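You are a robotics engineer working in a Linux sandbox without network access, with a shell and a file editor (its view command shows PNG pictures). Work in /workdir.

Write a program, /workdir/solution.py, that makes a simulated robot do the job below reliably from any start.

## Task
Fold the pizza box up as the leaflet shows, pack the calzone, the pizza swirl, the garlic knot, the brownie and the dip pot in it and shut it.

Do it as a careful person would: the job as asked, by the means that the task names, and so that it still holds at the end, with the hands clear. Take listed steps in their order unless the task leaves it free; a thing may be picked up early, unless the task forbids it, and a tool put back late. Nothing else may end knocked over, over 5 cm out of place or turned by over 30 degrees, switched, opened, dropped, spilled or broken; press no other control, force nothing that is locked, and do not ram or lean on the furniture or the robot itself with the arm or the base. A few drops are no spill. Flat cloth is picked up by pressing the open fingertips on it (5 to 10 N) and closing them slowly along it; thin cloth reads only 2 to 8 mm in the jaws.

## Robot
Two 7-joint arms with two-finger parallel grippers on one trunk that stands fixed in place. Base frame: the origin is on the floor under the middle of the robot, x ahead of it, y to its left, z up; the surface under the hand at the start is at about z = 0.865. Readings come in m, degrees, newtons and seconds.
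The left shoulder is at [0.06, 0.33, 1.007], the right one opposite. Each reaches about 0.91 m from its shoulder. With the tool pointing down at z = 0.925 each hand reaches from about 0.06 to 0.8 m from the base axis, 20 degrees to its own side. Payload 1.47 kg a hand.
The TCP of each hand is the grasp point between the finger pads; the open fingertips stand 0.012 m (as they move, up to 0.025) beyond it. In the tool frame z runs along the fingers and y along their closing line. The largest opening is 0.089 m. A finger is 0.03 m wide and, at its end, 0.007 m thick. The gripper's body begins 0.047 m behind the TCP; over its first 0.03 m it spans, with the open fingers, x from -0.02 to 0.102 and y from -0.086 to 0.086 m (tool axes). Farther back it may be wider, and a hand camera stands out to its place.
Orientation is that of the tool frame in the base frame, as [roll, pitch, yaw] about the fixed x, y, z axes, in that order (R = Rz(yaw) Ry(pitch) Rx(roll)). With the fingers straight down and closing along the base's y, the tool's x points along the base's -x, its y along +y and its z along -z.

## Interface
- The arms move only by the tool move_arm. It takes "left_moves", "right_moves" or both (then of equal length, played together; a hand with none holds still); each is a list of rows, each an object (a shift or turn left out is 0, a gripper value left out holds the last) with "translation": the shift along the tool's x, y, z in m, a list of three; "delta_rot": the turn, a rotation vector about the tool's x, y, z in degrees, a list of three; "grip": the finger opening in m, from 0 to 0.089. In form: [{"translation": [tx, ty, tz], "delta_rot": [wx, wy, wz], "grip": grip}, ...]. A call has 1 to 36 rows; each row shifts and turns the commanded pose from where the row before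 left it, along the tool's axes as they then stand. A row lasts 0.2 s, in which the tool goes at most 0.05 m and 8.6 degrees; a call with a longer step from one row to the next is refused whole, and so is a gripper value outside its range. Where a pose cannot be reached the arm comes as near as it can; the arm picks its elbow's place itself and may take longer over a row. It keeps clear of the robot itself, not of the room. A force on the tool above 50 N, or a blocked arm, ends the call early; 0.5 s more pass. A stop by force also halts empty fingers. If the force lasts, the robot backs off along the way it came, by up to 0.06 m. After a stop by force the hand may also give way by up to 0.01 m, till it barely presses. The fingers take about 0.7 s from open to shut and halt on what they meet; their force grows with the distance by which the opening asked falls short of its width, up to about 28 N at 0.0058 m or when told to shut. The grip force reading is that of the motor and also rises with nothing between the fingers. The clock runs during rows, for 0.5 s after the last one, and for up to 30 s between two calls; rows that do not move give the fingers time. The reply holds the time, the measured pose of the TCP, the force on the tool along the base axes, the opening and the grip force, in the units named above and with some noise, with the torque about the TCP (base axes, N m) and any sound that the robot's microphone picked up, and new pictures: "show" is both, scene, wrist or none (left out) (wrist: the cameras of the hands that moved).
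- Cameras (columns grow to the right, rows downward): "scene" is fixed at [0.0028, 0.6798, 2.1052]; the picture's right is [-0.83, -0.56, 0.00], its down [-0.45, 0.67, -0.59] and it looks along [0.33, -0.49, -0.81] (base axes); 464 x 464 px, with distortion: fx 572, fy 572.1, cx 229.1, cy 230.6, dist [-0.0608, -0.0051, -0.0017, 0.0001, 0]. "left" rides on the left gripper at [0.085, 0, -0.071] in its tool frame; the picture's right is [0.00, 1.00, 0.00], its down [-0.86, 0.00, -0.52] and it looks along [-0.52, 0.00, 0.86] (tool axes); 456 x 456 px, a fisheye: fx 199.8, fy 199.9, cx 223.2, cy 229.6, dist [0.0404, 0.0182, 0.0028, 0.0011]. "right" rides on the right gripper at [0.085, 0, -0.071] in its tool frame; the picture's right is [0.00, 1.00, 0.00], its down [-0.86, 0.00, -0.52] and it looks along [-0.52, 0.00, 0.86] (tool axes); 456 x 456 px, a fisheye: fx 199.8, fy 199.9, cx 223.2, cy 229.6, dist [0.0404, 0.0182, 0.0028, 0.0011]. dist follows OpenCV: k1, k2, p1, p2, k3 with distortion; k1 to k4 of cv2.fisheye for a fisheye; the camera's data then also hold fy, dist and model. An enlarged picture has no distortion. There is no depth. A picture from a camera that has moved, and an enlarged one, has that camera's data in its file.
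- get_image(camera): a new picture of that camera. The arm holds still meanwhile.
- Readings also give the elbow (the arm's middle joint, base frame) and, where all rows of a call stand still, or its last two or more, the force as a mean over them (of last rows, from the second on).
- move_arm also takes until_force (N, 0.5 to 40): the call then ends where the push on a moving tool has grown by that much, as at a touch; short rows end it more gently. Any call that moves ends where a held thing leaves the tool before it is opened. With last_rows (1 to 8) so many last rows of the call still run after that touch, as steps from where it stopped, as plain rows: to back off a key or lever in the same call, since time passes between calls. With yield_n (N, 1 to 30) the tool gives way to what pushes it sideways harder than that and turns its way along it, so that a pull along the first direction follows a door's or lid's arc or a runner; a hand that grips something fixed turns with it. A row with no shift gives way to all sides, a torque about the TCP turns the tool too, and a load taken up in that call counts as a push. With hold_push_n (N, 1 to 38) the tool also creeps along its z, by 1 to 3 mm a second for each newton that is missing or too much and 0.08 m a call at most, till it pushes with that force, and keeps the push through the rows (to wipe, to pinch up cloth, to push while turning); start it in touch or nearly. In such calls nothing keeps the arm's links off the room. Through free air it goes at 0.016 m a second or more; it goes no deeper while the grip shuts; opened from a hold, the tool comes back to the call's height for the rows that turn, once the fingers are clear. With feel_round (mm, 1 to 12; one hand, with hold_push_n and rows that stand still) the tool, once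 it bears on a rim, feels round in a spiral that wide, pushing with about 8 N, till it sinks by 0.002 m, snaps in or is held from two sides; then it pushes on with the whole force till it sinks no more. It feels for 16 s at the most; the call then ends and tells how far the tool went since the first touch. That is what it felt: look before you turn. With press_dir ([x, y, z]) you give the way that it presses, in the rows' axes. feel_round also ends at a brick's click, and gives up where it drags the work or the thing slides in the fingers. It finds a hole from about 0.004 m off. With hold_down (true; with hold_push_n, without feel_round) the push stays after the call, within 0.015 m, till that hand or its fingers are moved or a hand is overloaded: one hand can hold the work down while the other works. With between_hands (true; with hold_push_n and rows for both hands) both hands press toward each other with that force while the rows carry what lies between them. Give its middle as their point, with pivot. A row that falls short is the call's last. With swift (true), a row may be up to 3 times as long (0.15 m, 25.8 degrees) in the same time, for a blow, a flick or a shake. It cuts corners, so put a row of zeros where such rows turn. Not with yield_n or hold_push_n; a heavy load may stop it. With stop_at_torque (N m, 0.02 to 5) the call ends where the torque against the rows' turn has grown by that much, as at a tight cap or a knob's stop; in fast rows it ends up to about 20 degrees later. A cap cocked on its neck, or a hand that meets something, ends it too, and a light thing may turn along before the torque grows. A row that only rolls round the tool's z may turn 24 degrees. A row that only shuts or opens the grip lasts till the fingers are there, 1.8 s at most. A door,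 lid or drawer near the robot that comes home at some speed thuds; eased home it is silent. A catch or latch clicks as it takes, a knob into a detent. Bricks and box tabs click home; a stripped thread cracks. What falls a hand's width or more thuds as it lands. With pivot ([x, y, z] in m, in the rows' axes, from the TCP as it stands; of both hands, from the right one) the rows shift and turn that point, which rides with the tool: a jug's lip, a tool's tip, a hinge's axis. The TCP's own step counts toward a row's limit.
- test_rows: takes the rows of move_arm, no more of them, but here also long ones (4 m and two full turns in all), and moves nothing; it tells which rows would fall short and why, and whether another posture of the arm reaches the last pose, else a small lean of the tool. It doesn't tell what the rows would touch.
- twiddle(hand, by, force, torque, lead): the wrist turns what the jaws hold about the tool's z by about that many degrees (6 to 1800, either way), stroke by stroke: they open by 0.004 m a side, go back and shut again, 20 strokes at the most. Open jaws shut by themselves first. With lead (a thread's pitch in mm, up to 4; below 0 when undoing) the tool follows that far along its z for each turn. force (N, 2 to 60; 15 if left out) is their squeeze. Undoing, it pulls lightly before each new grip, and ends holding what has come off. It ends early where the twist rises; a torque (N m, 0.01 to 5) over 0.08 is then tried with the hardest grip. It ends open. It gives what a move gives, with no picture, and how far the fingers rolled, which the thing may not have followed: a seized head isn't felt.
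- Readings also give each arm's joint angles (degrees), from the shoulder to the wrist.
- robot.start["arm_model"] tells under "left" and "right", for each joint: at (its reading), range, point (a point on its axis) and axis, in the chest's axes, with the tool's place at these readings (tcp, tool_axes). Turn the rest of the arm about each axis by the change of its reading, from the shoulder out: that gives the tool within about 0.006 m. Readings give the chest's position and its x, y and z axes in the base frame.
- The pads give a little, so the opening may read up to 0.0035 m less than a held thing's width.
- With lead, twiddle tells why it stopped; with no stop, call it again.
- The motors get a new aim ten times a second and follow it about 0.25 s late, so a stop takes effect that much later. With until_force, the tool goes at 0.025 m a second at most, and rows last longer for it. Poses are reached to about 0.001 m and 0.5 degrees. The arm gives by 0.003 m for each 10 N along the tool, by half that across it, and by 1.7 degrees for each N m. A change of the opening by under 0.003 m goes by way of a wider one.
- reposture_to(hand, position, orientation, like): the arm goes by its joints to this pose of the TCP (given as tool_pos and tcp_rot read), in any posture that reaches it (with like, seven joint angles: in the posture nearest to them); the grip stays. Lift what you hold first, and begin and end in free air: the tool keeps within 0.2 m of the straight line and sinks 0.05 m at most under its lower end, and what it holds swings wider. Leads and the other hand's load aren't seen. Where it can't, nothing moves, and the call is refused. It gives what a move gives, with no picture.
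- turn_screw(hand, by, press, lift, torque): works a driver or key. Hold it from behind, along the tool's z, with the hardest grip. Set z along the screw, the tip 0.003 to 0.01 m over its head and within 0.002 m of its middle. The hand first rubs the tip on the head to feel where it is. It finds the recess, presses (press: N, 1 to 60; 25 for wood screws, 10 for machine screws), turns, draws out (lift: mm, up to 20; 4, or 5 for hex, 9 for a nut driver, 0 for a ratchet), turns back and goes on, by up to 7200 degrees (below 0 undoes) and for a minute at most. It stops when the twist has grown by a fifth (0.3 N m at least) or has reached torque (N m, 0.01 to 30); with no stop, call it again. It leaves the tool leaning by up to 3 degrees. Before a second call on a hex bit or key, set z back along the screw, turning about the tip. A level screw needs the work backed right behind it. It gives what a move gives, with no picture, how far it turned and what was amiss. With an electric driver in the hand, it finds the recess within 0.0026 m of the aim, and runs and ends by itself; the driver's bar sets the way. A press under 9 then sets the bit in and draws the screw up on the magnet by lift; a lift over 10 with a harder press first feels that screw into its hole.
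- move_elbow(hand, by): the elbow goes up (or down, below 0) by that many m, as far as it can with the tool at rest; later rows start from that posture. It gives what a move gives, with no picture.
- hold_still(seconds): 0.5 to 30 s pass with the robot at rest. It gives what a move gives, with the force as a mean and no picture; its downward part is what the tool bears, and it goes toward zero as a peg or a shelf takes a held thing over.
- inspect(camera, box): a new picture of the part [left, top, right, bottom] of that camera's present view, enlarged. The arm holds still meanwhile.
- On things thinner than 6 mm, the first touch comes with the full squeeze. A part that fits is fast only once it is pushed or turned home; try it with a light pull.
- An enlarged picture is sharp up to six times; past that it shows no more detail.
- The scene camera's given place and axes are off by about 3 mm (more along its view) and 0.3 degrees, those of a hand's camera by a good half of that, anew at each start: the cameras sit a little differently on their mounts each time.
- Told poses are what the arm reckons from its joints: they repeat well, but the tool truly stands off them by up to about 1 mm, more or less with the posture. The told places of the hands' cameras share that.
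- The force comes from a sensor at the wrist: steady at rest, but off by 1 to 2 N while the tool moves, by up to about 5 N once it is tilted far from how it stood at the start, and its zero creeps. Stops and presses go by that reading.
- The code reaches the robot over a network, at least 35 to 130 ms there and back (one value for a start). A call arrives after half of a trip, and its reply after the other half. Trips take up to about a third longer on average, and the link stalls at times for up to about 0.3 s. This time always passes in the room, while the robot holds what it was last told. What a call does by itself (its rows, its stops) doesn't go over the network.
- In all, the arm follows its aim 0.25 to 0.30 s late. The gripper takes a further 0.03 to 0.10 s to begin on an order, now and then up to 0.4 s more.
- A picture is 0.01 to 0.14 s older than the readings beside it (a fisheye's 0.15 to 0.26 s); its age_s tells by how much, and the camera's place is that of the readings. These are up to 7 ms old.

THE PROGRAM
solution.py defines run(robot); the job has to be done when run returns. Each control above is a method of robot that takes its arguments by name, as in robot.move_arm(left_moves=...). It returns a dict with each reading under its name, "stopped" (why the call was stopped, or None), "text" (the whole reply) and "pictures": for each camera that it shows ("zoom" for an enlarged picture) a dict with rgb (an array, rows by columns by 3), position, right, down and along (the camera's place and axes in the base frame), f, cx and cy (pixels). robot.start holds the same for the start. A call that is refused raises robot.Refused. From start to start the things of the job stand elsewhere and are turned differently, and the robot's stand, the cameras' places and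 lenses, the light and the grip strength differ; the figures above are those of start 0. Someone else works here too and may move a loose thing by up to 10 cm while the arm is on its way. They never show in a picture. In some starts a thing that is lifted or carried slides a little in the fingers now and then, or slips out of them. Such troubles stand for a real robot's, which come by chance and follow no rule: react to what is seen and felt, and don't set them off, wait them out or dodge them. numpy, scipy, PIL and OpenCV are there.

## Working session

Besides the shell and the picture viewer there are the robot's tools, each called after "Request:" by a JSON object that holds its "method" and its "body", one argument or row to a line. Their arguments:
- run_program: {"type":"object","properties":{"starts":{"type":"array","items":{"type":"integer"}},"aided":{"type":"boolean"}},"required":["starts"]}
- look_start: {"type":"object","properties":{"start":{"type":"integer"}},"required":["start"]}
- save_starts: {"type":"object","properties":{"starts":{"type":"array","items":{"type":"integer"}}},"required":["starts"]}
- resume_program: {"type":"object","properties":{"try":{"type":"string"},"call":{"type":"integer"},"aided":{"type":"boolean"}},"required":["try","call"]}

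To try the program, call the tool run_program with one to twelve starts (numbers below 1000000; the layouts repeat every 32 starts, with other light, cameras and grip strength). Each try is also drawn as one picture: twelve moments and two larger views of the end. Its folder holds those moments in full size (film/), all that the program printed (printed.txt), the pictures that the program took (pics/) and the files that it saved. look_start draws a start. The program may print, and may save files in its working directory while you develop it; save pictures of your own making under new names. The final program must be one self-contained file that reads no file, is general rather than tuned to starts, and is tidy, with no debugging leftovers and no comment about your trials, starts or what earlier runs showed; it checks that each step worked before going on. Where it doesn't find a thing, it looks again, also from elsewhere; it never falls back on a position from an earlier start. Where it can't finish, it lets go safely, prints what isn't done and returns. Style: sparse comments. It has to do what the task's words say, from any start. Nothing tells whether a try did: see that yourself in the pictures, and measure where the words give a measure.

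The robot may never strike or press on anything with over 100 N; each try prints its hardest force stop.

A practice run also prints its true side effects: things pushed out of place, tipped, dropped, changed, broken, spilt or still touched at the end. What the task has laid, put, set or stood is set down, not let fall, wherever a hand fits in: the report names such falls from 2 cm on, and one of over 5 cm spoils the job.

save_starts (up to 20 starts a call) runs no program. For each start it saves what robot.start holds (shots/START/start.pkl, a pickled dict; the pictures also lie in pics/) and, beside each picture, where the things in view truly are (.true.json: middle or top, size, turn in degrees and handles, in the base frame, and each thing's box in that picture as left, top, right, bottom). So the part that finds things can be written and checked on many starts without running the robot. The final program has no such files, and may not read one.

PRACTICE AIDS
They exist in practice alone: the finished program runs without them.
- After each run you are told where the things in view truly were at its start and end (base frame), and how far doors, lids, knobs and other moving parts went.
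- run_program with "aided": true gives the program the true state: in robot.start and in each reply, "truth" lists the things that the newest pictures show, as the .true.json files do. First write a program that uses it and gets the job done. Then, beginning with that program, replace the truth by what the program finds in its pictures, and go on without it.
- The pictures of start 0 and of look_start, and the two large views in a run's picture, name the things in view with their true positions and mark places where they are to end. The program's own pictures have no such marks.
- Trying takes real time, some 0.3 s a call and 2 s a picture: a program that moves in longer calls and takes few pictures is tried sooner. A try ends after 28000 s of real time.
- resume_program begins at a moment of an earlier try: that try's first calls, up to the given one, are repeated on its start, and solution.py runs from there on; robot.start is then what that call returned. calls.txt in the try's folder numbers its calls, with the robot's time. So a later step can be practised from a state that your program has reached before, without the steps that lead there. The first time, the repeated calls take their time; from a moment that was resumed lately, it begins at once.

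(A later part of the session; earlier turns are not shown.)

Request:
{"method": "run_program", "body": {
  "starts": [65,66,68,69,70,71,73,74,75,77,79,80],
  "aided": true
}}

```text
start 65: the program ran to its end; ended at 609 s after 272 calls; force stops 0; side effects: none; picture: runs/062_start65/film.png
truly, at the start (base frame, m): pizza box middle [0.497, -0.105, 0.866], turned -81.0 degrees; calzone middle [0.481, 0.266, 0.888], turned 0.0 degrees; pizza box inside top [0.498, -0.105, 0.868], turned -81.0 degrees; pizza swirl middle [0.511, 0.109, 0.886], turned -90.0 degrees; garlic knot middle [0.429, 0.118, 0.888], turned -90.0 degrees; brownie middle [0.435, 0.195, 0.887], turned -90.0 degrees; dip pot middle [0.517, 0.189, 0.888], turned -90.0 degrees; serving board middle [0.475, 0.192, 0.871], turned -94.0 degrees; pizza box front wall middle [0.382, -0.123, 0.866], turned to -0.0 degrees (shut 90.0, open 0.0); pizza box wall top middle [0.355, -0.127, 0.866], turned to -0.0 degrees (shut 90.0, open 0.0); pizza box inner wall middle [0.329, -0.131, 0.866], turned to -0.0 degrees (shut 90.0, open 0.0); pizza box left front ear middle [0.364, -0.014, 0.866], turned to -0.0 degrees (shut 90.0, open 0.0); pizza box right front ear middle [0.398, -0.232, 0.866], turned to -0.0 degrees (shut 90.0, open 0.0); pizza box left side middle [0.48, 0.004, 0.866], turned to 0.0 degrees (shut 90.0, open 0.0); pizza box right side middle [0.514, -0.214, 0.866], turned to 0.0 degrees (shut 90.0, open 0.0); pizza box back wall middle [0.611, -0.087, 0.866], turned to -0.0 degrees (shut 90.0, open 0.0)
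truly, at the end (base frame, m): pizza box right lid wing middle [0.434, -0.233, 0.894], turned to 95.4 degrees (shut 90.0, open 0.0); pizza box left lid wing middle [0.437, -0.073, 0.894], turned to 94.8 degrees (shut 90.0, open 0.0); pizza box left side middle [0.433, -0.066, 0.891], turned to 89.9 degrees (shut 90.0, open 0.0); pizza box right side middle [0.43, -0.239, 0.891], turned to 90.3 degrees (shut 90.0, open 0.0); pizza box lid middle [0.438, -0.153, 0.913], turned to 93.8 degrees (shut 90.0, open 0.0); pizza box wall top middle [0.343, -0.152, 0.915], turned to 83.5 degrees (shut 90.0, open 0.0); pizza box back wall middle [0.524, -0.155, 0.891], turned to 87.5 degrees (shut 90.0, open 0.0); pizza box inner wall middle [0.347, -0.152, 0.892], turned to 95.6 degrees (shut 90.0, open 0.0); pizza box front wall middle [0.34, -0.152, 0.891], turned to 89.4 degrees (shut 90.0, open 0.0); serving board middle [0.475, 0.192, 0.871], turned -94.0 degrees; slice of bread middle [0.695, 0.24, 0.893], turned -80.0 degrees
truly, parts that move: pizza box front wall turns from 90 (shut) to 0 (open) degrees: -0 at the start, -0 to 90.5 on the way, 89.4 at the end; pizza box wall top turns from 90 (shut) to 0 (open) degrees: -0 at the start, -0 to 93.5 on the way, 83.5 at the end; pizza box inner wall turns from 90 (shut) to 0 (open) degrees: -0 at the start, -0 to 109.2 on the way, 95.6 at the end; pizza box left front ear turns from 90 (shut) to 0 (open) degrees: -0 at the start, -69.8 to 154.1 on the way, 89.6 at the end; pizza box right front ear turns from 90 (shut) to 0 (open) degrees: -0 at the start, -70.9 to 156.3 on the way, 89.6 at the end; pizza box left side turns from 90 (shut) to 0 (open) degrees: 0 at the start, 0 to 158.1 on the way, 89.9 at the end; pizza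 box right side turns from 90 (shut) to 0 (open) degrees: 0 at the start, 0 to 158.4 on the way, 90.3 at the end; pizza box back wall turns from 90 (shut) to 0 (open) degrees: -0 at the start, -0.2 to 90 on the way, 87.5 at the end

start 66: the program ran to its end; ended at 622 s after 277 calls; force stops 0; side effects: none; picture: runs/062_start66/film.png
truly, at the start (base frame, m): pizza box middle [0.478, -0.191, 0.866], turned -77.0 degrees; calzone middle [0.353, 0.154, 0.888], turned 13.0 degrees; pizza box inside top [0.48, -0.191, 0.868], turned -77.0 degrees; pizza swirl middle [0.418, 0.008, 0.886], turned -77.0 degrees; garlic knot middle [0.337, -0.003, 0.888], turned -77.0 degrees; brownie middle [0.324, 0.074, 0.887], turned -77.0 degrees; dip pot middle [0.405, 0.087, 0.888], turned -77.0 degrees; pizza box front wall middle [0.365, -0.217, 0.867], turned to 0.0 degrees (shut 90.0, open 0.0); pizza box wall top middle [0.339, -0.223, 0.867], turned to -0.0 degrees (shut 90.0, open 0.0); pizza box inner wall middle [0.312, -0.229, 0.867], turned to -0.0 degrees (shut 90.0, open 0.0); pizza box left front ear middle [0.339, -0.11, 0.867], turned to -0.0 degrees (shut 90.0, open 0.0); serving board middle [0.364, 0.081, 0.871], turned -81.0 degrees; pizza box left side middle [0.453, -0.083, 0.867], turned to 0.0 degrees (shut 90.0, open 0.0); pizza box right front ear middle [0.389, -0.325, 0.867], turned to 0.0 degrees (shut 90.0, open 0.0); pizza box right side middle [0.503, -0.299, 0.866], turned to 0.0 degrees (shut 90.0, open 0.0); slice of bread middle [0.595, 0.14, 0.893], turned -80.0 degrees
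truly, at the end (base frame, m): pizza box right lid wing middle [0.432, -0.259, 0.893], turned to 94.1 degrees (shut 90.0, open 0.0); pizza box left lid wing middle [0.436, -0.097, 0.893], turned to 91.9 degrees (shut 90.0, open 0.0); pizza box right side middle [0.427, -0.264, 0.891], turned to 90.3 degrees (shut 90.0, open 0.0); pizza box left side middle [0.431, -0.092, 0.891], turned to 89.9 degrees (shut 90.0, open 0.0); pizza box lid middle [0.436, -0.178, 0.912], turned to 94.2 degrees (shut 90.0, open 0.0); pizza box wall top middle [0.341, -0.176, 0.915], turned to 84.8 degrees (shut 90.0, open 0.0); pizza box back wall middle [0.522, -0.18, 0.891], turned to 87.5 degrees (shut 90.0, open 0.0); pizza box lid flap middle [0.349, -0.176, 0.89], turned to 85.5 degrees (shut 90.0, open 0.0); pizza box inner wall middle [0.345, -0.176, 0.891], turned to 94.3 degrees (shut 90.0, open 0.0); pizza box front wall middle [0.337, -0.176, 0.891], turned to 89.4 degrees (shut 90.0, open 0.0); serving board middle [0.364, 0.081, 0.871], turned -81.0 degrees; slice of bread middle [0.595, 0.14, 0.893], turned -80.0 degrees; wooden board middle [0.685, 0.12, 0.876], turned -2.0 degrees; bread roll middle [0.745, 0.11, 0.91]
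truly, parts that move: pizza box front wall turns from 90 (shut) to 0 (open) degrees: 0 at the start, 0 to 90.5 on the way, 89.4 at the end; pizza box wall top turns from 90 (shut) to 0 (open) degrees: -0 at the start, -0 to 92.4 on the way, 84.8 at the end; pizza box inner wall turns from 90 (shut) to 0 (open) degrees: -0 at the start, -0 to 109.4 on the way, 94.3 at the end; pizza box left front ear turns from 90 (shut) to 0 (open) degrees: -0 at the start, -60.1 to 155.7 on the way, 89.6 at the end; pizza box left side turns from 90 (shut) to 0 (open) degrees: 0 at the start, 0 to 155.2 on the way, 89.9 at the end; pizza box right front ear turns from 90 (shut) to 0 (open) degrees: 0 at the start, -70 to 156.6 on the way, 89.6 at the end; pizza box right side turns from 90 (shut) to 0 (open) degrees: 0 at the start, 0 to 158.2 on the way, 90.3 at the end; pizza box right back ear turns from 90 (shut) to 0 (open) degrees: 0 at the start, -70 to 154.2 on the way, 89.4 at the end

start 68: the program ran to its end; ended at 582 s after 254 calls; force stops 0; side effects: none; picture: runs/062_start68/film.png
truly, at the start (base frame, m): pizza box middle [0.513, -0.164, 0.866], turned -107.0 degrees; calzone middle [0.489, 0.097, 0.888], turned -174.0 degrees; pizza box inside top [0.514, -0.165, 0.868], turned -107.0 degrees; pizza swirl middle [0.442, 0.25, 0.886], turned 96.0 degrees; garlic knot middle [0.524, 0.25, 0.888], turned 96.0 degrees; brownie middle [0.527, 0.172, 0.887], turned 96.0 degrees; dip pot middle [0.445, 0.17, 0.888], turned 96.0 degrees; serving board middle [0.487, 0.171, 0.871], turned 92.0 degrees; pizza box inner wall middle [0.35, -0.115, 0.866], turned to -0.0 degrees (shut 90.0, open 0.0); pizza box wall top middle [0.376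, -0.123, 0.866], turned to -0.0 degrees (shut 90.0, open 0.0); pizza box left front ear middle [0.432, -0.024, 0.866], turned to -0.0 degrees (shut 90.0, open 0.0); pizza box front wall middle [0.402, -0.131, 0.866], turned to -0.0 degrees (shut 90.0, open 0.0); pizza box right front ear middle [0.368, -0.236, 0.866], turned to -0.0 degrees (shut 90.0, open 0.0); pizza box left side middle [0.545, -0.058, 0.866], turned to 0.0 degrees (shut 90.0, open 0.0); pizza box right side middle [0.48, -0.27, 0.866], turned to 0.0 degrees (shut 90.0, open 0.0); slice of bread middle [0.695, 0.14, 0.893], turned -80.0 degrees
truly, at the end (base frame, m): pizza box right lid wing middle [0.433, -0.257, 0.892], turned to 94.6 degrees (shut 90.0, open 0.0); pizza box right side middle [0.428, -0.262, 0.891], turned to 91.5 degrees (shut 90.0, open 0.0); pizza box left lid wing middle [0.439, -0.096, 0.892], turned to 94.4 degrees (shut 90.0, open 0.0); pizza box left side middle [0.435, -0.09, 0.891], turned to 90.3 degrees (shut 90.0, open 0.0); pizza box lid middle [0.439, -0.176, 0.911], turned to 94.7 degrees (shut 90.0, open 0.0); pizza box wall top middle [0.343, -0.172, 0.915], turned to 85.2 degrees (shut 90.0, open 0.0); pizza box back wall middle [0.524, -0.18, 0.891], turned to 87.5 degrees (shut 90.0, open 0.0); pizza box inner wall middle [0.347, -0.173, 0.891], turned to 94.0 degrees (shut 90.0, open 0.0); pizza box front wall middle [0.34, -0.172, 0.891], turned to 89.4 degrees (shut 90.0, open 0.0); serving board middle [0.487, 0.171, 0.871], turned 92.0 degrees; slice of bread middle [0.695, 0.14, 0.893], turned -80.0 degrees; wooden board middle [0.785, 0.12, 0.876], turned -2.0 degrees
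truly, parts that move: pizza box inner wall turns from 90 (shut) to 0 (open) degrees: -0 at the start, -0 to 110 on the way, 94 at the end; pizza box wall top turns from 90 (shut) to 0 (open) degrees: -0 at the start, -0 to 93.8 on the way, 85.2 at the end; pizza box left front ear turns from 90 (shut) to 0 (open) degrees: -0 at the start, -68.8 to 156.8 on the way, 89.6 at the end; pizza box front wall turns from 90 (shut) to 0 (open) degrees: -0 at the start, -0 to 90.5 on the way, 89.4 at the end; pizza box right front ear turns from 90 (shut) to 0 (open) degrees: -0 at the start, -70.2 to 158.3 on the way, 89.6 at the end; pizza box left side turns from 90 (shut) to 0 (open) degrees: 0 at the start, 0 to 157.8 on the way, 90.3 at the end; pizza box right side turns from 90 (shut) to 0 (open) degrees: 0 at the start, 0 to 158.2 on the way, 91.5 at the end; pizza box left back ear turns from 90 (shut) to 0 (open) degrees: 0 at the start, -68.7 to 153.9 on the way, 89.4 at the end

start 69: the program ran to its end; ended at 594 s after 263 calls; force stops 0; side effects: none; picture: runs/062_start69/film.png
truly, at the start (base frame, m): pizza box middle [0.434, -0.132, 0.866], turned -77.0 degrees; calzone middle [0.344, 0.267, 0.888], turned 5.0 degrees; pizza box inside top [0.436, -0.132, 0.868], turned -77.0 degrees; pizza swirl middle [0.387, 0.114, 0.886], turned -85.0 degrees; garlic knot middle [0.305, 0.115, 0.888], turned -85.0 degrees; brownie middle [0.304, 0.193, 0.887], turned -85.0 degrees; dip pot middle [0.386, 0.194, 0.888], turned -85.0 degrees; pizza box front wall middle [0.322, -0.159, 0.866], turned to -0.0 degrees (shut 90.0, open 0.0); pizza box left side middle [0.409, -0.025, 0.866], turned to 0.0 degrees (shut 90.0, open 0.0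); pizza box left front ear middle [0.295, -0.052, 0.866], turned to -0.0 degrees (shut 90.0, open 0.0); pizza box wall top middle [0.295, -0.165, 0.866], turned to -0.0 degrees (shut 90.0, open 0.0); pizza box inner wall middle [0.269, -0.171, 0.866], turned to 0.0 degrees (shut 90.0, open 0.0); serving board middle [0.344, 0.193, 0.871], turned -89.0 degrees; pizza box right side middle [0.46, -0.24, 0.866], turned to 0.0 degrees (shut 90.0, open 0.0); pizza box right front ear middle [0.345, -0.267, 0.866], turned to -0.0 degrees (shut 90.0, open 0.0); pizza box back wall middle [0.547, -0.106, 0.866], turned to -0.0 degrees (shut 90.0, open 0.0)
truly, at the end (base frame, m): pizza box left lid wing middle [0.47, -0.023, 0.893], turned to 94.8 degrees (shut 90.0, open 0.0); pizza box right lid wing middle [0.466, -0.184, 0.893], turned to 94.8 degrees (shut 90.0, open 0.0); pizza box left side middle [0.465, -0.017, 0.891], turned to 89.9 degrees (shut 90.0, open 0.0); pizza box right side middle [0.461, -0.19, 0.891], turned to 89.9 degrees (shut 90.0, open 0.0); pizza box lid middle [0.47, -0.103, 0.912], turned to 94.2 degrees (shut 90.0, open 0.0); pizza box wall top middle [0.375, -0.101, 0.915], turned to 82.2 degrees (shut 90.0, open 0.0); pizza box back wall middle [0.556, -0.105, 0.891], turned to 87.5 degrees (shut 90.0, open 0.0); pizza box lid flap middle [0.383, -0.101, 0.89], turned to 85.5 degrees (shut 90.0, open 0.0); pizza box inner wall middle [0.379, -0.101, 0.892], turned to 96.8 degrees (shut 90.0, open 0.0); pizza box front wall middle [0.372, -0.101, 0.891], turned to 89.5 degrees (shut 90.0, open 0.0); serving board middle [0.344, 0.193, 0.871], turned -89.0 degrees; slice of bread middle [0.595, 0.29, 0.893], turned -80.0 degrees; wooden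 board middle [0.685, 0.27, 0.876], turned -2.0 degrees; bread roll middle [0.745, 0.26, 0.91]
truly, parts that move: pizza box front wall turns from 90 (shut) to 0 (open) degrees: -0 at the start, -0 to 90.5 on the way, 89.5 at the end; pizza box left side turns from 90 (shut) to 0 (open) degrees: 0 at the start, 0 to 158.8 on the way, 89.9 at the end; pizza box left front ear turns from 90 (shut) to 0 (open) degrees: -0 at the start, -72 to 154.7 on the way, 89.6 at the end; pizza box wall top turns from 90 (shut) to 0 (open) degrees: -0 at the start, -0 to 91.4 on the way, 82.2 at the end; pizza box inner wall turns from 90 (shut) to 0 (open) degrees: 0 at the start, 0 to 109.3 on the way, 96.8 at the end; pizza box right side turns from 90 (shut) to 0 (open) degrees: 0 at the start, 0 to 158.4 on the way, 89.9 at the end; pizza box right front ear turns from 90 (shut) to 0 (open) degrees: -0 at the start, -70.7 to 153.3 on the way, 89.6 at the end; pizza box back wall turns from 90 (shut) to 0 (open) degrees: -0 at the start, -0.6 to 90.5 on the way, 87.5 at the end

start 70: the program ran to its end; ended at 603 s after 262 calls; force stops 0; side effects: none; picture: runs/062_start70/film.png
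truly, at the start (base frame, m): pizza box middle [0.528, -0.212, 0.866], turned -83.0 degrees; calzone middle [0.407, 0.019, 0.888], turned -173.0 degrees; pizza box inside top [0.53, -0.212, 0.868], turned -83.0 degrees; pizza swirl middle [0.358, 0.171, 0.886], turned 97.0 degrees; garlic knot middle [0.44, 0.173, 0.888], turned 97.0 degrees; brownie middle [0.444, 0.095, 0.887], turned 97.0 degrees; dip pot middle [0.362, 0.091, 0.888], turned 97.0 degrees; serving board middle [0.404, 0.093, 0.871], turned 93.0 degrees; pizza box left front ear middle [0.399, -0.117, 0.866], turned to -0.0 degrees (shut 90.0, open 0.0); pizza box wall top middle [0.386, -0.229, 0.866], turned to -0.0 degrees (shut 90.0, open 0.0); pizza box inner wall middle [0.359, -0.232, 0.866], turned to 0.0 degrees (shut 90.0, open 0.0); pizza box front wall middle [0.413, -0.226, 0.866], turned to -0.0 degrees (shut 90.0, open 0.0); pizza box left side middle [0.515, -0.102, 0.866], turned to 0.0 degrees (shut 90.0, open 0.0); slice of bread middle [0.645, 0.14, 0.893], turned -80.0 degrees; pizza box right front ear middle [0.425, -0.336, 0.866], turned to -0.0 degrees (shut 90.0, open 0.0); pizza box right side middle [0.541, -0.322, 0.866], turned to 0.0 degrees (shut 90.0, open 0.0)
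truly, at the end (base frame, m): pizza box left lid wing middle [0.438, -0.095, 0.893], turned to 92.3 degrees (shut 90.0, open 0.0); pizza box right lid wing middle [0.434, -0.257, 0.893], turned to 95.0 degrees (shut 90.0, open 0.0); pizza box left side middle [0.434, -0.09, 0.891], turned to 90.3 degrees (shut 90.0, open 0.0); pizza box right side middle [0.43, -0.262, 0.891], turned to 91.5 degrees (shut 90.0, open 0.0); pizza box lid middle [0.439, -0.176, 0.912], turned to 94.3 degrees (shut 90.0, open 0.0); pizza box wall top middle [0.343, -0.174, 0.915], turned to 83.5 degrees (shut 90.0, open 0.0); pizza box back wall middle [0.525, -0.179, 0.891], turned to 87.5 degrees (shut 90.0, open 0.0); pizza box inner wall middle [0.347, -0.174, 0.892], turned to 95.6 degrees (shut 90.0, open 0.0); pizza box front wall middle [0.34, -0.174, 0.891], turned to 89.4 degrees (shut 90.0, open 0.0); serving board middle [0.404, 0.093, 0.871], turned 93.0 degrees; slice of bread middle [0.645, 0.14, 0.893], turned -80.0 degrees; wooden board middle [0.735, 0.12, 0.876], turned -2.0 degrees; bread roll middle [0.795, 0.11, 0.91]
truly, parts that move: pizza box left front ear turns from 90 (shut) to 0 (open) degrees: -0 at the start, -67.1 to 156.3 on the way, 89.6 at the end; pizza box wall top turns from 90 (shut) to 0 (open) degrees: -0 at the start, -0 to 93 on the way, 83.5 at the end; pizza box inner wall turns from 90 (shut) to 0 (open) degrees: 0 at the start, 0 to 109.8 on the way, 95.6 at the end; pizza box front wall turns from 90 (shut) to 0 (open) degrees: -0 at the start, -0 to 90.5 on the way, 89.4 at the end; pizza box left side turns from 90 (shut) to 0 (open) degrees: 0 at the start, 0 to 157.3 on the way, 90.3 at the end; pizza box right front ear turns from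 90 (shut) to 0 (open) degrees: -0 at the start, -70.5 to 157.3 on the way, 89.6 at the end; pizza box right side turns from 90 (shut) to 0 (open) degrees: 0 at the start, 0 to 158.3 on the way, 91.5 at the end; pizza box right back ear turns from 90 (shut) to 0 (open) degrees: 0 at the start, -70.4 to 154.3 on the way, 89.5 at the end

start 71: the program ran to its end; ended at 662 s after 335 calls; force stops 0; side effects: pizza swirl was let fall 3 cm into its place; picture: runs/062_start71/film.png
truly, at the start (base frame, m): pizza box middle [0.4, -0.161, 0.866], turned -59.0 degrees; calzone middle [0.393, 0.297, 0.888], turned 2.0 degrees; pizza box inside top [0.401, -0.16, 0.868], turned -59.0 degrees; pizza swirl middle [0.428, 0.141, 0.886], turned -88.0 degrees; garlic knot middle [0.347, 0.147, 0.888], turned -88.0 degrees; brownie middle [0.35, 0.224, 0.887], turned -88.0 degrees; dip pot middle [0.432, 0.221, 0.888], turned -88.0 degrees; pizza box left side middle [0.343, -0.066, 0.866], turned to 0.0 degrees (shut 90.0, open 0.0); serving board middle [0.39, 0.223, 0.871], turned -92.0 degrees; pizza box left back ear middle [0.441, -0.007, 0.866], turned to 0.0 degrees (shut 90.0, open 0.0); pizza box back wall middle [0.499, -0.101, 0.866], turned to -0.0 degrees (shut 90.0, open 0.0); pizza box left front ear middle [0.242, -0.127, 0.866], turned to -0.0 degrees (shut 90.0, open 0.0); pizza box front wall middle [0.301, -0.221, 0.866], turned to -0.0 degrees (shut 90.0, open 0.0); pizza box wall top middle [0.277, -0.235, 0.866], turned to -0.0 degrees (shut 90.0, open 0.0); pizza box right side middle [0.457, -0.255, 0.866], turned to 0.0 degrees (shut 90.0, open 0.0); pizza box inner wall middle [0.254, -0.249, 0.866], turned to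 -0.0 degrees (shut 90.0, open 0.0)
truly, at the end (base frame, m): pizza box middle [0.42, -0.151, 0.866], turned -45.0 degrees; calzone middle [0.434, -0.149, 0.879], turned 135.0 degrees; pizza box inside top [0.421, -0.15, 0.868], turned -45.0 degrees; pizza swirl middle [0.487, -0.159, 0.877], turned -21.0 degrees; garlic knot middle [0.413, -0.214, 0.879], turned -46.0 degrees; brownie middle [0.379, -0.115, 0.878], turned -88.0 degrees; dip pot middle [0.483, -0.113, 0.879], turned -90.0 degrees; pizza box wall top middle [0.358, -0.214, 0.914], turned to 93.5 degrees (shut 90.0, open 0.0); pizza box inner wall middle [0.36, -0.211, 0.89], turned to 85.7 degrees (shut 90.0, open 0.0); pizza box left side middle [0.358, -0.091, 0.891], turned to 91.4 degrees (shut 90.0, open 0.0); pizza box front wall middle [0.355, -0.217, 0.891], turned to 89.4 degrees (shut 90.0, open 0.0); pizza box left back ear middle [0.44, -0.046, 0.89], turned to 88.5 degrees (shut 90.0, open 0.0); pizza box right side middle [0.481, -0.212, 0.891], turned to 90.0 degrees (shut 90.0, open 0.0); pizza box right back ear middle [0.525, -0.128, 0.89], turned to 85.8 degrees (shut 90.0, open 0.0); pizza box back wall middle [0.5, -0.07, 0.875], turned to 21.6 degrees (shut 90.0, open 0.0); pizza box left lid wing middle [0.513, 0.059, 0.932], turned to 93.9 degrees (shut 90.0, open 0.0)
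truly, parts that move: pizza box left side turns from 90 (shut) to 0 (open) degrees: 0 at the start, 0 to 157.9 on the way, 91.4 at the end; pizza box left back ear turns from 90 (shut) to 0 (open) degrees: 0 at the start, -69.2 to 153.9 on the way, 88.5 at the end; pizza box back wall turns from 90 (shut) to 0 (open) degrees: -0 at the start, -0.2 to 85.8 on the way, 21.6 at the end; pizza box left front ear turns from 90 (shut) to 0 (open) degrees: -0 at the start, -69.2 to 159.9 on the way, 89.6 at the end; pizza box front wall turns from 90 (shut) to 0 (open) degrees: -0 at the start, -0 to 90.5 on the way, 89.4 at the end; pizza box wall top turns from 90 (shut) to 0 (open) degrees: -0 at the start, -0 to 93.9 on the way, 93.5 at the end; pizza box right side turns from 90 (shut) to 0 (open) degrees: 0 at the start, 0 to 158.8 on the way, 90 at the end; pizza box inner wall turns from 90 (shut) to 0 (open) degrees: -0 at the start, -0 to 110.2 on the way, 85.7 at the end

start 73: the program ran to its end; ended at 586 s after 263 calls; force stops 0; side effects: none; picture: runs/062_start73/film.png
truly, at the start (base frame, m): pizza box middle [0.507, -0.07, 0.866], turned -82.0 degrees; calzone middle [0.394, 0.334, 0.888], turned 3.0 degrees; pizza box inside top [0.509, -0.07, 0.868], turned -82.0 degrees; pizza swirl middle [0.434, 0.18, 0.886], turned -87.0 degrees; garlic knot middle [0.352, 0.182, 0.888], turned -87.0 degrees; brownie middle [0.353, 0.26, 0.887], turned -87.0 degrees; dip pot middle [0.435, 0.26, 0.888], turned -87.0 degrees; serving board middle [0.393, 0.26, 0.871], turned -91.0 degrees; pizza box inner wall middle [0.339, -0.095, 0.866], turned to 0.0 degrees (shut 90.0, open 0.0); pizza box wall top middle [0.365, -0.091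, 0.866], turned to -0.0 degrees (shut 90.0, open 0.0); pizza box left front ear middle [0.375, 0.022, 0.866], turned to -0.0 degrees (shut 90.0, open 0.0); pizza box front wall middle [0.392, -0.087, 0.866], turned to -0.0 degrees (shut 90.0, open 0.0); pizza box right front ear middle [0.407, -0.197, 0.866], turned to -0.0 degrees (shut 90.0, open 0.0); pizza box left side middle [0.491, 0.039, 0.866], turned to 0.0 degrees (shut 90.0, open 0.0); pizza box right side middle [0.523, -0.18, 0.866], turned to 0.0 degrees (shut 90.0, open 0.0); pizza box left back ear middle [0.605, 0.056, 0.866], turned to 0.0 degrees (shut 90.0, open 0.0)
truly, at the end (base frame, m): pizza box right lid wing middle [0.478, -0.178, 0.894], turned to 94.7 degrees (shut 90.0, open 0.0); pizza box left lid wing middle [0.48, -0.016, 0.894], turned to 92.9 degrees (shut 90.0, open 0.0); pizza box right side middle [0.473, -0.184, 0.891], turned to 90.0 degrees (shut 90.0, open 0.0); pizza box left side middle [0.476, -0.011, 0.891], turned to 89.4 degrees (shut 90.0, open 0.0); pizza box lid middle [0.482, -0.097, 0.912], turned to 93.8 degrees (shut 90.0, open 0.0); pizza box wall top middle [0.386, -0.096, 0.915], turned to 88.5 degrees (shut 90.0, open 0.0); pizza box back wall middle [0.567, -0.099, 0.891], turned to 87.5 degrees (shut 90.0, open 0.0); pizza box lid flap middle [0.395, -0.096, 0.891], turned to 85.8 degrees (shut 90.0, open 0.0); pizza box inner wall middle [0.39, -0.096, 0.891], turned to 90.6 degrees (shut 90.0, open 0.0); pizza box front wall middle [0.383, -0.096, 0.891], turned to 89.4 degrees (shut 90.0, open 0.0); serving board middle [0.393, 0.26, 0.871], turned -91.0 degrees; slice of bread middle [0.645, 0.29, 0.893], turned -80.0 degrees; wooden board middle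 [0.735, 0.27, 0.876], turned -2.0 degrees; bread roll middle [0.795, 0.26, 0.91]
truly, parts that move: pizza box inner wall turns from 90 (shut) to 0 (open) degrees: 0 at the start, 0 to 109.2 on the way, 90.6 at the end; pizza box wall top turns from 90 (shut) to 0 (open) degrees: -0 at the start, -0 to 92.3 on the way, 88.5 at the end; pizza box left front ear turns from 90 (shut) to 0 (open) degrees: -0 at the start, -69.8 to 164.5 on the way, 89.6 at the end; pizza box front wall turns from 90 (shut) to 0 (open) degrees: -0 at the start, -0 to 90.5 on the way, 89.4 at the end; pizza box right front ear turns from 90 (shut) to 0 (open) degrees: -0 at the start, -70 to 155.5 on the way, 89.6 at the end; pizza box left side turns from 90 (shut) to 0 (open) degrees: 0 at the start, 0 to 158.1 on the way, 89.4 at the end; pizza box right side turns from 90 (shut) to 0 (open) degrees: 0 at the start, 0 to 158.1 on the way, 90 at the end; pizza box left back ear turns from 90 (shut) to 0 (open) degrees: 0 at the start, -69.8 to 142.3 on the way, 89.4 at the end

start 74: the program ran to its end; ended at 647 s after 283 calls; force stops 0; side effects: none; picture: runs/062_start74/film.png
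truly, at the start (base frame, m): pizza box middle [0.481, -0.191, 0.866], turned -99.0 degrees; calzone middle [0.394, 0.072, 0.888], turned -162.0 degrees; pizza box inside top [0.482, -0.191, 0.868], turned -99.0 degrees; pizza swirl middle [0.318, 0.212, 0.886], turned 108.0 degrees; garlic knot middle [0.398, 0.23, 0.888], turned 108.0 degrees; brownie middle [0.416, 0.154, 0.887], turned 108.0 degrees; dip pot middle [0.337, 0.134, 0.888], turned 108.0 degrees; serving board middle [0.377, 0.144, 0.871], turned 104.0 degrees; pizza box front wall middle [0.366, -0.172, 0.866], turned to -0.0 degrees (shut 90.0, open 0.0); pizza box wall top middle [0.339, -0.168, 0.866], turned to -0.0 degrees (shut 90.0, open 0.0); pizza box left front ear middle [0.382, -0.063, 0.866], turned to -0.0 degrees (shut 90.0, open 0.0); pizza box inner wall middle [0.313, -0.163, 0.866], turned to 0.0 degrees (shut 90.0, open 0.0); slice of bread middle [0.595, 0.19, 0.893], turned -80.0 degrees; pizza box left side middle [0.498, -0.081, 0.866], turned to 0.0 degrees (shut 90.0, open 0.0); pizza box right front ear middle [0.347, -0.281, 0.866], turned to -0.0 degrees (shut 90.0, open 0.0); pizza box right side middle [0.463, -0.3, 0.866], turned to 0.0 degrees (shut 90.0, open 0.0)
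truly, at the end (base frame, m): pizza box inside top [0.432, -0.181, 0.868], turned -91.0 degrees; pizza box left lid wing middle [0.436, -0.1, 0.893], turned to 94.3 degrees (shut 90.0, open 0.0); pizza box right lid wing middle [0.434, -0.261, 0.893], turned to 95.9 degrees (shut 90.0, open 0.0); pizza box left side middle [0.431, -0.095, 0.891], turned to 91.4 degrees (shut 90.0, open 0.0); pizza box right side middle [0.429, -0.267, 0.891], turned to 90.0 degrees (shut 90.0, open 0.0); pizza box lid middle [0.437, -0.181, 0.912], turned to 94.2 degrees (shut 90.0, open 0.0); pizza box wall top middle [0.342, -0.18, 0.915], turned to 86.2 degrees (shut 90.0, open 0.0); pizza box back wall middle [0.523, -0.181, 0.891], turned to 87.5 degrees (shut 90.0, open 0.0); pizza box lid flap middle [0.35, -0.18, 0.89], turned to 85.5 degrees (shut 90.0, open 0.0); pizza box inner wall middle [0.346, -0.18, 0.891], turned to 93.0 degrees (shut 90.0, open 0.0); pizza box front wall middle [0.339, -0.18, 0.891], turned to 89.4 degrees (shut 90.0, open 0.0); serving board middle [0.377, 0.144, 0.871], turned 104.0 degrees; slice of bread middle [0.595, 0.19, 0.893], turned -80.0 degrees; wooden board middle [0.685, 0.17, 0.876], turned -2.0 degrees; bread roll middle [0.745, 0.16, 0.91]
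truly, parts that move: pizza box front wall turns from 90 (shut) to 0 (open) degrees: -0 at the start, -0 to 90.5 on the way, 89.4 at the end; pizza box wall top turns from 90 (shut) to 0 (open) degrees: -0 at the start, -0 to 92.2 on the way, 86.2 at the end; pizza box left front ear turns from 90 (shut) to 0 (open) degrees: -0 at the start, -68.1 to 158.7 on the way, 89.6 at the end; pizza box inner wall turns from 90 (shut) to 0 (open) degrees: 0 at the start, 0 to 109.8 on the way, 93 at the end; pizza box left side turns from 90 (shut) to 0 (open) degrees: 0 at the start, 0 to 157.6 on the way, 91.4 at the end; pizza box right front ear turns from 90 (shut) to 0 (open) degrees: -0 at the start, -70.3 to 155.8 on the way, 89.6 at the end; pizza box right side turns from 90 (shut) to 0 (open) degrees: 0 at the start, 0 to 158.2 on the way, 90 at the end; pizza box left back ear turns from 90 (shut) to 0 (open) degrees: 0 at the start, -68.1 to 154 on the way, 89.5 at the end

start 75: the program ran to its end; ended at 573 s after 262 calls; force stops 0; side effects: none; picture: runs/062_start75/film.png
truly, at the start (base frame, m): pizza box middle [0.474, -0.239, 0.866], turned -66.0 degrees; calzone middle [0.406, 0.126, 0.888], turned 2.0 degrees; pizza box inside top [0.475, -0.238, 0.868], turned -66.0 degrees; pizza swirl middle [0.442, -0.029, 0.886], turned -88.0 degrees; garlic knot middle [0.36, -0.024, 0.888], turned -88.0 degrees; brownie middle [0.363, 0.054, 0.887], turned -88.0 degrees; dip pot middle [0.445, 0.051, 0.888], turned -88.0 degrees; serving board middle [0.403, 0.053, 0.871], turned -92.0 degrees; pizza box left front ear middle [0.322, -0.185, 0.866], turned to -0.0 degrees (shut 90.0, open 0.0); pizza box front wall middle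 [0.368, -0.285, 0.866], turned to -0.0 degrees (shut 90.0, open 0.0); pizza box wall top middle [0.343, -0.296, 0.866], turned to -0.0 degrees (shut 90.0, open 0.0); pizza box inner wall middle [0.318, -0.307, 0.866], turned to -0.0 degrees (shut 90.0, open 0.0); pizza box left side middle [0.429, -0.137, 0.866], turned to 0.0 degrees (shut 90.0, open 0.0); pizza box right front ear middle [0.411, -0.387, 0.866], turned to -0.0 degrees (shut 90.0, open 0.0); pizza box left back ear middle [0.534, -0.091, 0.866], turned to 0.0 degrees (shut 90.0, open 0.0); slice of bread middle [0.645, 0.14, 0.893], turned -80.0 degrees
truly, at the end (base frame, m): pizza box right lid wing middle [0.438, -0.271, 0.892], turned to 93.0 degrees (shut 90.0, open 0.0); pizza box left lid wing middle [0.447, -0.11, 0.892], turned to 93.8 degrees (shut 90.0, open 0.0); pizza box right side middle [0.433, -0.276, 0.891], turned to 89.9 degrees (shut 90.0, open 0.0); pizza box left side middle [0.443, -0.104, 0.891], turned to 89.9 degrees (shut 90.0, open 0.0); pizza box lid middle [0.445, -0.19, 0.911], turned to 94.7 degrees (shut 90.0, open 0.0); pizza box wall top middle [0.35, -0.185, 0.915], turned to 81.8 degrees (shut 90.0, open 0.0); pizza box back wall middle [0.531, -0.195, 0.891], turned to 87.5 degrees (shut 90.0, open 0.0); pizza box inner wall middle [0.354, -0.185, 0.892], turned to 97.3 degrees (shut 90.0, open 0.0); pizza box front wall middle [0.346, -0.185, 0.891], turned to 89.5 degrees (shut 90.0, open 0.0); serving board middle [0.403, 0.053, 0.871], turned -92.0 degrees; slice of bread middle [0.645, 0.14, 0.893], turned -80.0 degrees; wooden board middle [0.735, 0.12, 0.876], turned -2.0 degrees; bread roll middle [0.795, 0.11, 0.91]
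truly, parts that move: pizza box left front ear turns from 90 (shut) to 0 (open) degrees: -0 at the start, -64.1 to 156.6 on the way, 89.6 at the end; pizza box front wall turns from 90 (shut) to 0 (open) degrees: -0 at the start, -0 to 90.5 on the way, 89.5 at the end; pizza box wall top turns from 90 (shut) to 0 (open) degrees: -0 at the start, -0 to 92.6 on the way, 81.8 at the end; pizza box inner wall turns from 90 (shut) to 0 (open) degrees: -0 at the start, -0 to 110 on the way, 97.3 at the end; pizza box left side turns from 90 (shut) to 0 (open) degrees: 0 at the start, 0 to 156.4 on the way, 89.9 at the end; pizza box right front ear turns from 90 (shut) to 0 (open) degrees: -0 at the start, -68.8 to 155.6 on the way, 89.6 at the end; pizza box left back ear turns from 90 (shut) to 0 (open) degrees: 0 at the start, -64.1 to 152.5 on the way, 89.4 at the end; pizza box right side turns from 90 (shut) to 0 (open) degrees: 0 at the start, 0 to 157.8 on the way, 89.9 at the end

start 77: the program ran to its end; ended at 582 s after 267 calls; force stops 0; side effects: none; picture: runs/062_start77/film.png
truly, at the start (base frame, m): pizza box middle [0.508, -0.215, 0.866], turned -75.0 degrees; calzone middle [0.466, 0.183, 0.888], turned 9.0 degrees; pizza box inside top [0.509, -0.214, 0.868], turned -75.0 degrees; pizza swirl middle [0.521, 0.034, 0.886], turned -81.0 degrees; garlic knot middle [0.439, 0.029, 0.888], turned -81.0 degrees; brownie middle [0.432, 0.106, 0.887], turned -81.0 degrees; dip pot middle [0.514, 0.113, 0.888], turned -81.0 degrees; pizza box left front ear middle [0.366, -0.138, 0.866], turned to -0.0 degrees (shut 90.0, open 0.0); pizza box left side middle [0.479, -0.108, 0.866], turned to 0.0 degrees (shut 90.0,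 open 0.0); pizza box front wall middle [0.396, -0.245, 0.866], turned to -0.0 degrees (shut 90.0, open 0.0); pizza box wall top middle [0.369, -0.252, 0.866], turned to -0.0 degrees (shut 90.0, open 0.0); pizza box inner wall middle [0.343, -0.259, 0.866], turned to -0.0 degrees (shut 90.0, open 0.0); serving board middle [0.472, 0.11, 0.871], turned -85.0 degrees; pizza box right front ear middle [0.423, -0.352, 0.866], turned to -0.0 degrees (shut 90.0, open 0.0); pizza box left back ear middle [0.59, -0.078, 0.866], turned to 0.0 degrees (shut 90.0, open 0.0); pizza box right side middle [0.536, -0.322, 0.866], turned to 0.0 degrees (shut 90.0, open 0.0)
truly, at the end (base frame, m): pizza box left lid wing middle [0.443, -0.095, 0.893], turned to 93.7 degrees (shut 90.0, open 0.0); pizza box right lid wing middle [0.439, -0.257, 0.893], turned to 94.3 degrees (shut 90.0, open 0.0); pizza box left side middle [0.438, -0.09, 0.891], turned to 90.5 degrees (shut 90.0, open 0.0); pizza box right side middle [0.435, -0.262, 0.891], turned to 90.7 degrees (shut 90.0, open 0.0); pizza box lid middle [0.444, -0.176, 0.912], turned to 94.0 degrees (shut 90.0, open 0.0); pizza box wall top middle [0.348, -0.174, 0.915], turned to 85.8 degrees (shut 90.0, open 0.0); pizza box back wall middle [0.529, -0.178, 0.891], turned to 87.5 degrees (shut 90.0, open 0.0); pizza box inner wall middle [0.352, -0.174, 0.891], turned to 93.4 degrees (shut 90.0, open 0.0); pizza box front wall middle [0.345, -0.174, 0.891], turned to 89.4 degrees (shut 90.0, open 0.0); serving board middle [0.472, 0.11, 0.871], turned -85.0 degrees; slice of bread middle [0.695, 0.19, 0.893], turned -80.0 degrees
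truly, parts that move: pizza box left front ear turns from 90 (shut) to 0 (open) degrees: -0 at the start, -68.6 to 157.1 on the way, 89.6 at the end; pizza box left side turns from 90 (shut) to 0 (open) degrees: 0 at the start, 0 to 157.7 on the way, 90.5 at the end; pizza box front wall turns from 90 (shut) to 0 (open) degrees: -0 at the start, -0 to 90.5 on the way, 89.4 at the end; pizza box wall top turns from 90 (shut) to 0 (open) degrees: -0 at the start, -0 to 92.9 on the way, 85.8 at the end; pizza box inner wall turns from 90 (shut) to 0 (open) degrees: -0 at the start, -0 to 109.3 on the way, 93.4 at the end; pizza box right front ear turns from 90 (shut) to 0 (open) degrees: -0 at the start, -70.4 to 157 on the way, 89.6 at the end; pizza box left back ear turns from 90 (shut) to 0 (open) degrees: 0 at the start, -68.6 to 153.2 on the way, 89.4 at the end; pizza box right side turns from 90 (shut) to 0 (open) degrees: 0 at the start, 0 to 158.3 on the way, 90.7 at the end

start 79: the program ran to its end; ended at 594 s after 267 calls; force stops 0; side effects: none; picture: runs/062_start79/film.png
truly, at the start (base frame, m): pizza box middle [0.443, -0.168, 0.866], turned -102.0 degrees; calzone middle [0.436, 0.175, 0.888], turned -4.0 degrees; pizza box inside top [0.444, -0.169, 0.868], turned -102.0 degrees; pizza swirl middle [0.457, 0.017, 0.886], turned -94.0 degrees; garlic knot middle [0.376, 0.03, 0.888], turned -94.0 degrees; brownie middle [0.386, 0.108, 0.887], turned -94.0 degrees; dip pot middle [0.468, 0.097, 0.888], turned -94.0 degrees; serving board middle [0.426, 0.102, 0.871], turned -98.0 degrees; pizza box front wall middle [0.329, -0.145, 0.866], turned to -0.0 degrees (shut 90.0, open 0.0); pizza box wall top middle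 [0.303, -0.139, 0.866], turned to -0.0 degrees (shut 90.0, open 0.0); pizza box inner wall middle [0.276, -0.133, 0.866], turned to -0.0 degrees (shut 90.0, open 0.0); pizza box right front ear middle [0.305, -0.252, 0.866], turned to -0.0 degrees (shut 90.0, open 0.0); pizza box right side middle [0.42, -0.277, 0.866], turned to 0.0 degrees (shut 90.0, open 0.0); pizza box left front ear middle [0.35, -0.036, 0.866], turned to -0.0 degrees (shut 90.0, open 0.0); pizza box left side middle [0.465, -0.06, 0.866], turned to 0.0 degrees (shut 90.0, open 0.0); pizza box back wall middle [0.556, -0.192, 0.866], turned to -0.0 degrees (shut 90.0, open 0.0)
truly, at the end (base frame, m): pizza box left lid wing middle [0.433, -0.1, 0.893], turned to 93.1 degrees (shut 90.0, open 0.0); pizza box left side middle [0.429, -0.094, 0.891], turned to 90.2 degrees (shut 90.0, open 0.0); pizza box right side middle [0.43, -0.267, 0.891], turned to 90.5 degrees (shut 90.0, open 0.0); pizza box lid middle [0.437, -0.181, 0.912], turned to 94.4 degrees (shut 90.0, open 0.0); pizza box wall top middle [0.341, -0.182, 0.915], turned to 87.7 degrees (shut 90.0, open 0.0); pizza box back wall middle [0.522, -0.18, 0.891], turned to 87.5 degrees (shut 90.0, open 0.0); pizza box lid flap middle [0.349, -0.182, 0.889], turned to 85.3 degrees (shut 90.0, open 0.0); pizza box inner wall middle [0.345, -0.182, 0.891], turned to 91.4 degrees (shut 90.0, open 0.0); pizza box front wall middle [0.338, -0.182, 0.891], turned to 89.4 degrees (shut 90.0, open 0.0); serving board middle [0.426, 0.102, 0.871], turned -98.0 degrees; slice of bread middle [0.645, 0.14, 0.893], turned -80.0 degrees; wooden board middle [0.735, 0.12, 0.876], turned -2.0 degrees; bread roll middle [0.795, 0.11, 0.91]
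truly, parts that move: pizza box front wall turns from 90 (shut) to 0 (open) degrees: -0 at the start, -0 to 90.5 on the way, 89.4 at the end; pizza box wall top turns from 90 (shut) to 0 (open) degrees: -0 at the start, -0 to 94.1 on the way, 87.7 at the end; pizza box inner wall turns from 90 (shut) to 0 (open) degrees: -0 at the start, -0 to 110.3 on the way, 91.4 at the end; pizza box right front ear turns from 90 (shut) to 0 (open) degrees: -0 at the start, -70.9 to 156.8 on the way, 89.6 at the end; pizza box right side turns from 90 (shut) to 0 (open) degrees: 0 at the start, 0 to 158.4 on the way, 90.5 at the end; pizza box left front ear turns from 90 (shut) to 0 (open) degrees: -0 at the start, -68.8 to 156.5 on the way, 89.6 at the end; pizza box left side turns from 90 (shut) to 0 (open) degrees: 0 at the start, 0 to 157.8 on the way, 90.2 at the end; pizza box back wall turns from 90 (shut) to 0 (open) degrees: -0 at the start, -0.3 to 89.8 on the way, 87.5 at the end

start 80: the program ran to its end; ended at 584 s after 275 calls; force stops 0; side effects: none; picture: runs/062_start80/film.png
truly, at the start (base frame, m): pizza box middle [0.509, -0.239, 0.866], turned -114.0 degrees; calzone middle [0.442, 0.139, 0.888], turned -8.0 degrees; pizza box inside top [0.511, -0.24, 0.868], turned -114.0 degrees; pizza swirl middle [0.45, -0.02, 0.886], turned -98.0 degrees; garlic knot middle [0.37, 0.0, 0.888], turned -98.0 degrees; brownie middle [0.387, 0.076, 0.887], turned -98.0 degrees; dip pot middle [0.467, 0.058, 0.888], turned -98.0 degrees; serving board middle [0.426, 0.067, 0.871], turned -102.0 degrees; pizza box inner wall middle [0.354, -0.169, 0.866], turned to 0.0 degrees (shut 90.0, open 0.0); pizza box right front ear middle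 [0.357, -0.292, 0.866], turned to -0.0 degrees (shut 90.0, open 0.0); pizza box wall top middle [0.379, -0.18, 0.866], turned to -0.0 degrees (shut 90.0, open 0.0); pizza box front wall middle [0.404, -0.192, 0.866], turned to -0.0 degrees (shut 90.0, open 0.0); pizza box right side middle [0.464, -0.34, 0.866], turned to 0.0 degrees (shut 90.0, open 0.0); pizza box left front ear middle [0.447, -0.09, 0.866], turned to -0.0 degrees (shut 90.0, open 0.0); slice of bread middle [0.645, 0.14, 0.893], turned -80.0 degrees; pizza box left side middle [0.555, -0.138, 0.866], turned to 0.0 degrees (shut 90.0, open 0.0)
truly, at the end (base frame, m): pizza box right lid wing middle [0.435, -0.266, 0.893], turned to 94.3 degrees (shut 90.0, open 0.0); pizza box left lid wing middle [0.441, -0.105, 0.893], turned to 94.0 degrees (shut 90.0, open 0.0); pizza box right side middle [0.43, -0.271, 0.891], turned to 91.5 degrees (shut 90.0, open 0.0); pizza box left side middle [0.437, -0.099, 0.891], turned to 90.1 degrees (shut 90.0, open 0.0); pizza box lid middle [0.441, -0.186, 0.912], turned to 94.3 degrees (shut 90.0, open 0.0); pizza box back wall middle [0.526, -0.189, 0.891], turned to 87.5 degrees (shut 90.0, open 0.0); pizza box wall top middle [0.345, -0.182, 0.915], turned to 85.0 degrees (shut 90.0, open 0.0); pizza box inner wall middle [0.349, -0.182, 0.891], turned to 94.1 degrees (shut 90.0, open 0.0); pizza box front wall middle [0.342, -0.182, 0.891], turned to 89.4 degrees (shut 90.0, open 0.0); serving board middle [0.426, 0.067, 0.871], turned -102.0 degrees; slice of bread middle [0.645, 0.14, 0.893], turned -80.0 degrees; wooden board middle [0.735, 0.12, 0.876], turned -2.0 degrees; bread roll middle [0.795, 0.11, 0.91]
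truly, parts that move: pizza box inner wall turns from 90 (shut) to 0 (open) degrees: 0 at the start, 0 to 110.5 on the way, 94.1 at the end; pizza box right front ear turns from 90 (shut) to 0 (open) degrees: -0 at the start, -68.3 to 158.6 on the way, 89.6 at the end; pizza box wall top turns from 90 (shut) to 0 (open) degrees: -0 at the start, -0 to 92.7 on the way, 85 at the end; pizza box front wall turns from 90 (shut) to 0 (open) degrees: -0 at the start, -0 to 90.5 on the way, 89.4 at the end; pizza box right side turns from 90 (shut) to 0 (open) degrees: 0 at the start, 0 to 157.6 on the way, 91.5 at the end; pizza box left front ear turns from 90 (shut) to 0 (open) degrees: -0 at the start, -61.2 to 157.4 on the way, 89.6 at the end; pizza box left side turns from 90 (shut) to 0 (open) degrees: 0 at the start, 0 to 155.5 on the way, 90.1 at the end; pizza box left back ear turns from 90 (shut) to 0 (open) degrees: 0 at the start, -61.1 to 154.6 on the way, 89.4 at the end
```

```bash
cd /workdir; grep -h "^END" runs/061*/log.txt runs/062*/log.txt | cut -c1-165; grep -c "CHECK FAILED" runs/062*/log.txt | tr '\n' ' '; echo; grep -n "==\|CHECK\|LOOK" runs/062_start71/log.txt | cut -c1-140 | tail -42
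```

```text
END {'calzone': ('(3,3,14)', 0), 'pizza swirl': ('(57,-33,12)', 180), 'garlic knot': ('(-45,-34,14)', 0), 'brownie': ('(-45,39,13)', 0), 'dip pot': ('(55,39,14)', 0)
END {'calzone': ('(3,-1,14)', 0), 'pizza swirl': ('(53,-37,12)', 0), 'garlic knot': ('(-44,-39,14)', 0), 'brownie': ('(-46,33,13)', 0), 'dip pot': ('(54,33,14)', 0)}
END {'calzone': ('(4,0,14)', 0), 'pizza swirl': ('(56,-36,12)', 0), 'garlic knot': ('(-44,-35,14)', 0), 'brownie': ('(-43,37,13)', 0), 'dip pot': ('(56,36,14)', 0)} 
END {'calzone': ('(3,-2,14)', 0), 'pizza swirl': ('(55,-34,12)', 0), 'garlic knot': ('(-45,-36,14)', 0), 'brownie': ('(-46,37,13)', 0), 'dip pot': ('(54,37,14)', 0)}
END {'calzone': ('(3,2,14)', 0), 'pizza swirl': ('(56,-37,12)', 0), 'garlic knot': ('(-44,-37,14)', 0), 'brownie': ('(-45,36,13)', 0), 'dip pot': ('(55,35,14)', 0)} 
END {'calzone': ('(5,-1,14)', 0), 'pizza swirl': ('(57,-37,12)', 0), 'garlic knot': ('(-46,-37,14)', 0), 'brownie': ('(-45,35,13)', 0), 'dip pot': ('(54,35,14)', 0)}
END {'calzone': ('(4,0,14)', 0), 'pizza swirl': ('(54,-36,12)', 0), 'garlic knot': ('(-44,-36,14)', 0), 'brownie': ('(-47,35,13)', 0), 'dip pot': ('(54,37,14)', 0)} 
END {'calzone': ('(4,-2,14)', 0), 'pizza swirl': ('(57,-36,12)', 0), 'garlic knot': ('(-47,-35,14)', 0), 'brownie': ('(-47,36,13)', 0), 'dip pot': ('(53,39,14)', 0)}
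END {'calzone': ('(4,0,14)', 0), 'pizza swirl': ('(54,-37,12)', 0), 'garlic knot': ('(-45,-35,14)', 0), 'brownie': ('(-44,37,13)', 0), 'dip pot': ('(57,36,14)', 0)} 
END {'calzone': ('(3,-2,14)', 0), 'pizza swirl': ('(53,-36,12)', 0), 'garlic knot': ('(-46,-36,14)', 0), 'brownie': ('(-46,36,13)', 0), 'dip pot': ('(53,36,14)', 0)}
END {'calzone': ('(4,-2,14)', 0), 'pizza swirl': ('(56,-36,12)', 0), 'garlic knot': ('(-47,-36,14)', 0), 'brownie': ('(-45,36,13)', 0), 'dip pot': ('(56,36,14)', 0)}
END {'calzone': ('(4,3,14)', 0), 'pizza swirl': ('(56,-36,12)', 0), 'garlic knot': ('(-45,-35,14)', 0), 'brownie': ('(-44,36,13)', 0), 'dip pot': ('(57,37,14)', 0)} 
runs/062_start65/log.txt:1 runs/062_start66/log.txt:0 runs/062_start68/log.txt:0 runs/062_start69/log.txt:0 runs/062_start70/log.txt:0 runs/062_start71/log.txt:3 runs/062_start73/log.txt:0 runs/062_start74/log.txt:1 runs/062_start75/log.txt:0 runs/062_start77/log.txt:0 runs/062_start79/log.txt:0 runs/062_start80/log.txt:1 
4:LOOK 7 [ 400.4 -159.    31.1] m0.60 err [0.4 2.  0.1] 
7:== 0 raise the right side
18:LOOK 19 [ 398.6 -159.1   31.1] m0.67 err [-1.4  0.9  0.1] Rs92/94 RF-40/-40 RB-38/-40
20:== 1 make room on the left
26:LOOK 26 [ 466.5 -143.7    0.1] m0.63 err [-0.5  1.3  0.1] 
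28:== 2 raise the left side
39:LOOK 38 [ 468.3 -144.6   -0.7] m0.63 err [-0.7  2.4  0.3] Ls92/93 LF-38/-38 LB-37/-38
41:== 3 turn the left ears in
53:LOOK 51 [ 467.  -145.9    0.1] m0.64 err [-0.   2.1  0.1] Ls82/82 LB88/89 LF88/88
55:== 4 turn the right ears in
67:LOOK 64 [ 465.2 -145.    -0.5] m0.65 err [-0.8  2.  -0.5] Rs82/83 RB86/88 RF86/86
69:== 5 bring the front wall to the table's edge
75:LOOK 71 [ 401.6 -143.3   -0.4] m0.60 err [-1.4  1.7 -0.4] 
77:== 6 square the sides
81:LOOK 76 [ 402.1 -140.2   -0.4] m0.64 err [ 0.1  2.8 -0.4] Ls91/92 Rs92/92 LF89/88 RF86/86
83:== 7 roll the front wall over
95:LOOK 89 [ 402.1 -142.    -0.4] m0.62 err [ 0.1  2.  -0.4] 
97:== 8 crease the right wing
109:LOOK 102 [ 403.  -141.1   -0.1] m0.63 err [-0.   1.9 -0.1] Rw98/96
111:== 9 crease the left wing
122:LOOK 114 [ 405.1 -138.1   -1.6] m0.60 err [ 0.1  1.9 -0.6] Lw94/94
124:== 10 slide the box onto the table
130:LOOK 121 [ 434.6 -143.7    0.3] m0.57 err [0.6 2.3 0.3] 
132:== 11 raise the lid and turn its flap in
146:LOOK 136 [ 440.3 -147.2    1.8] m0.42 err [ 8.3  2.8 -0.2] bw28/27 lid-0/-1 fl76/49
148:== 12 pack the calzone
174:== 13 pack the pizza swirl
199:== 14 pack the garlic knot
225:== 15 pack the brownie
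249:== 16 pack the dip pot
272:== 17 see that all the food is in
303:   CHECK FAILED
304:== 17 see that all the food is in
341:   CHECK FAILED
342:== 17 see that all the food is in
377:   CHECK FAILED
```

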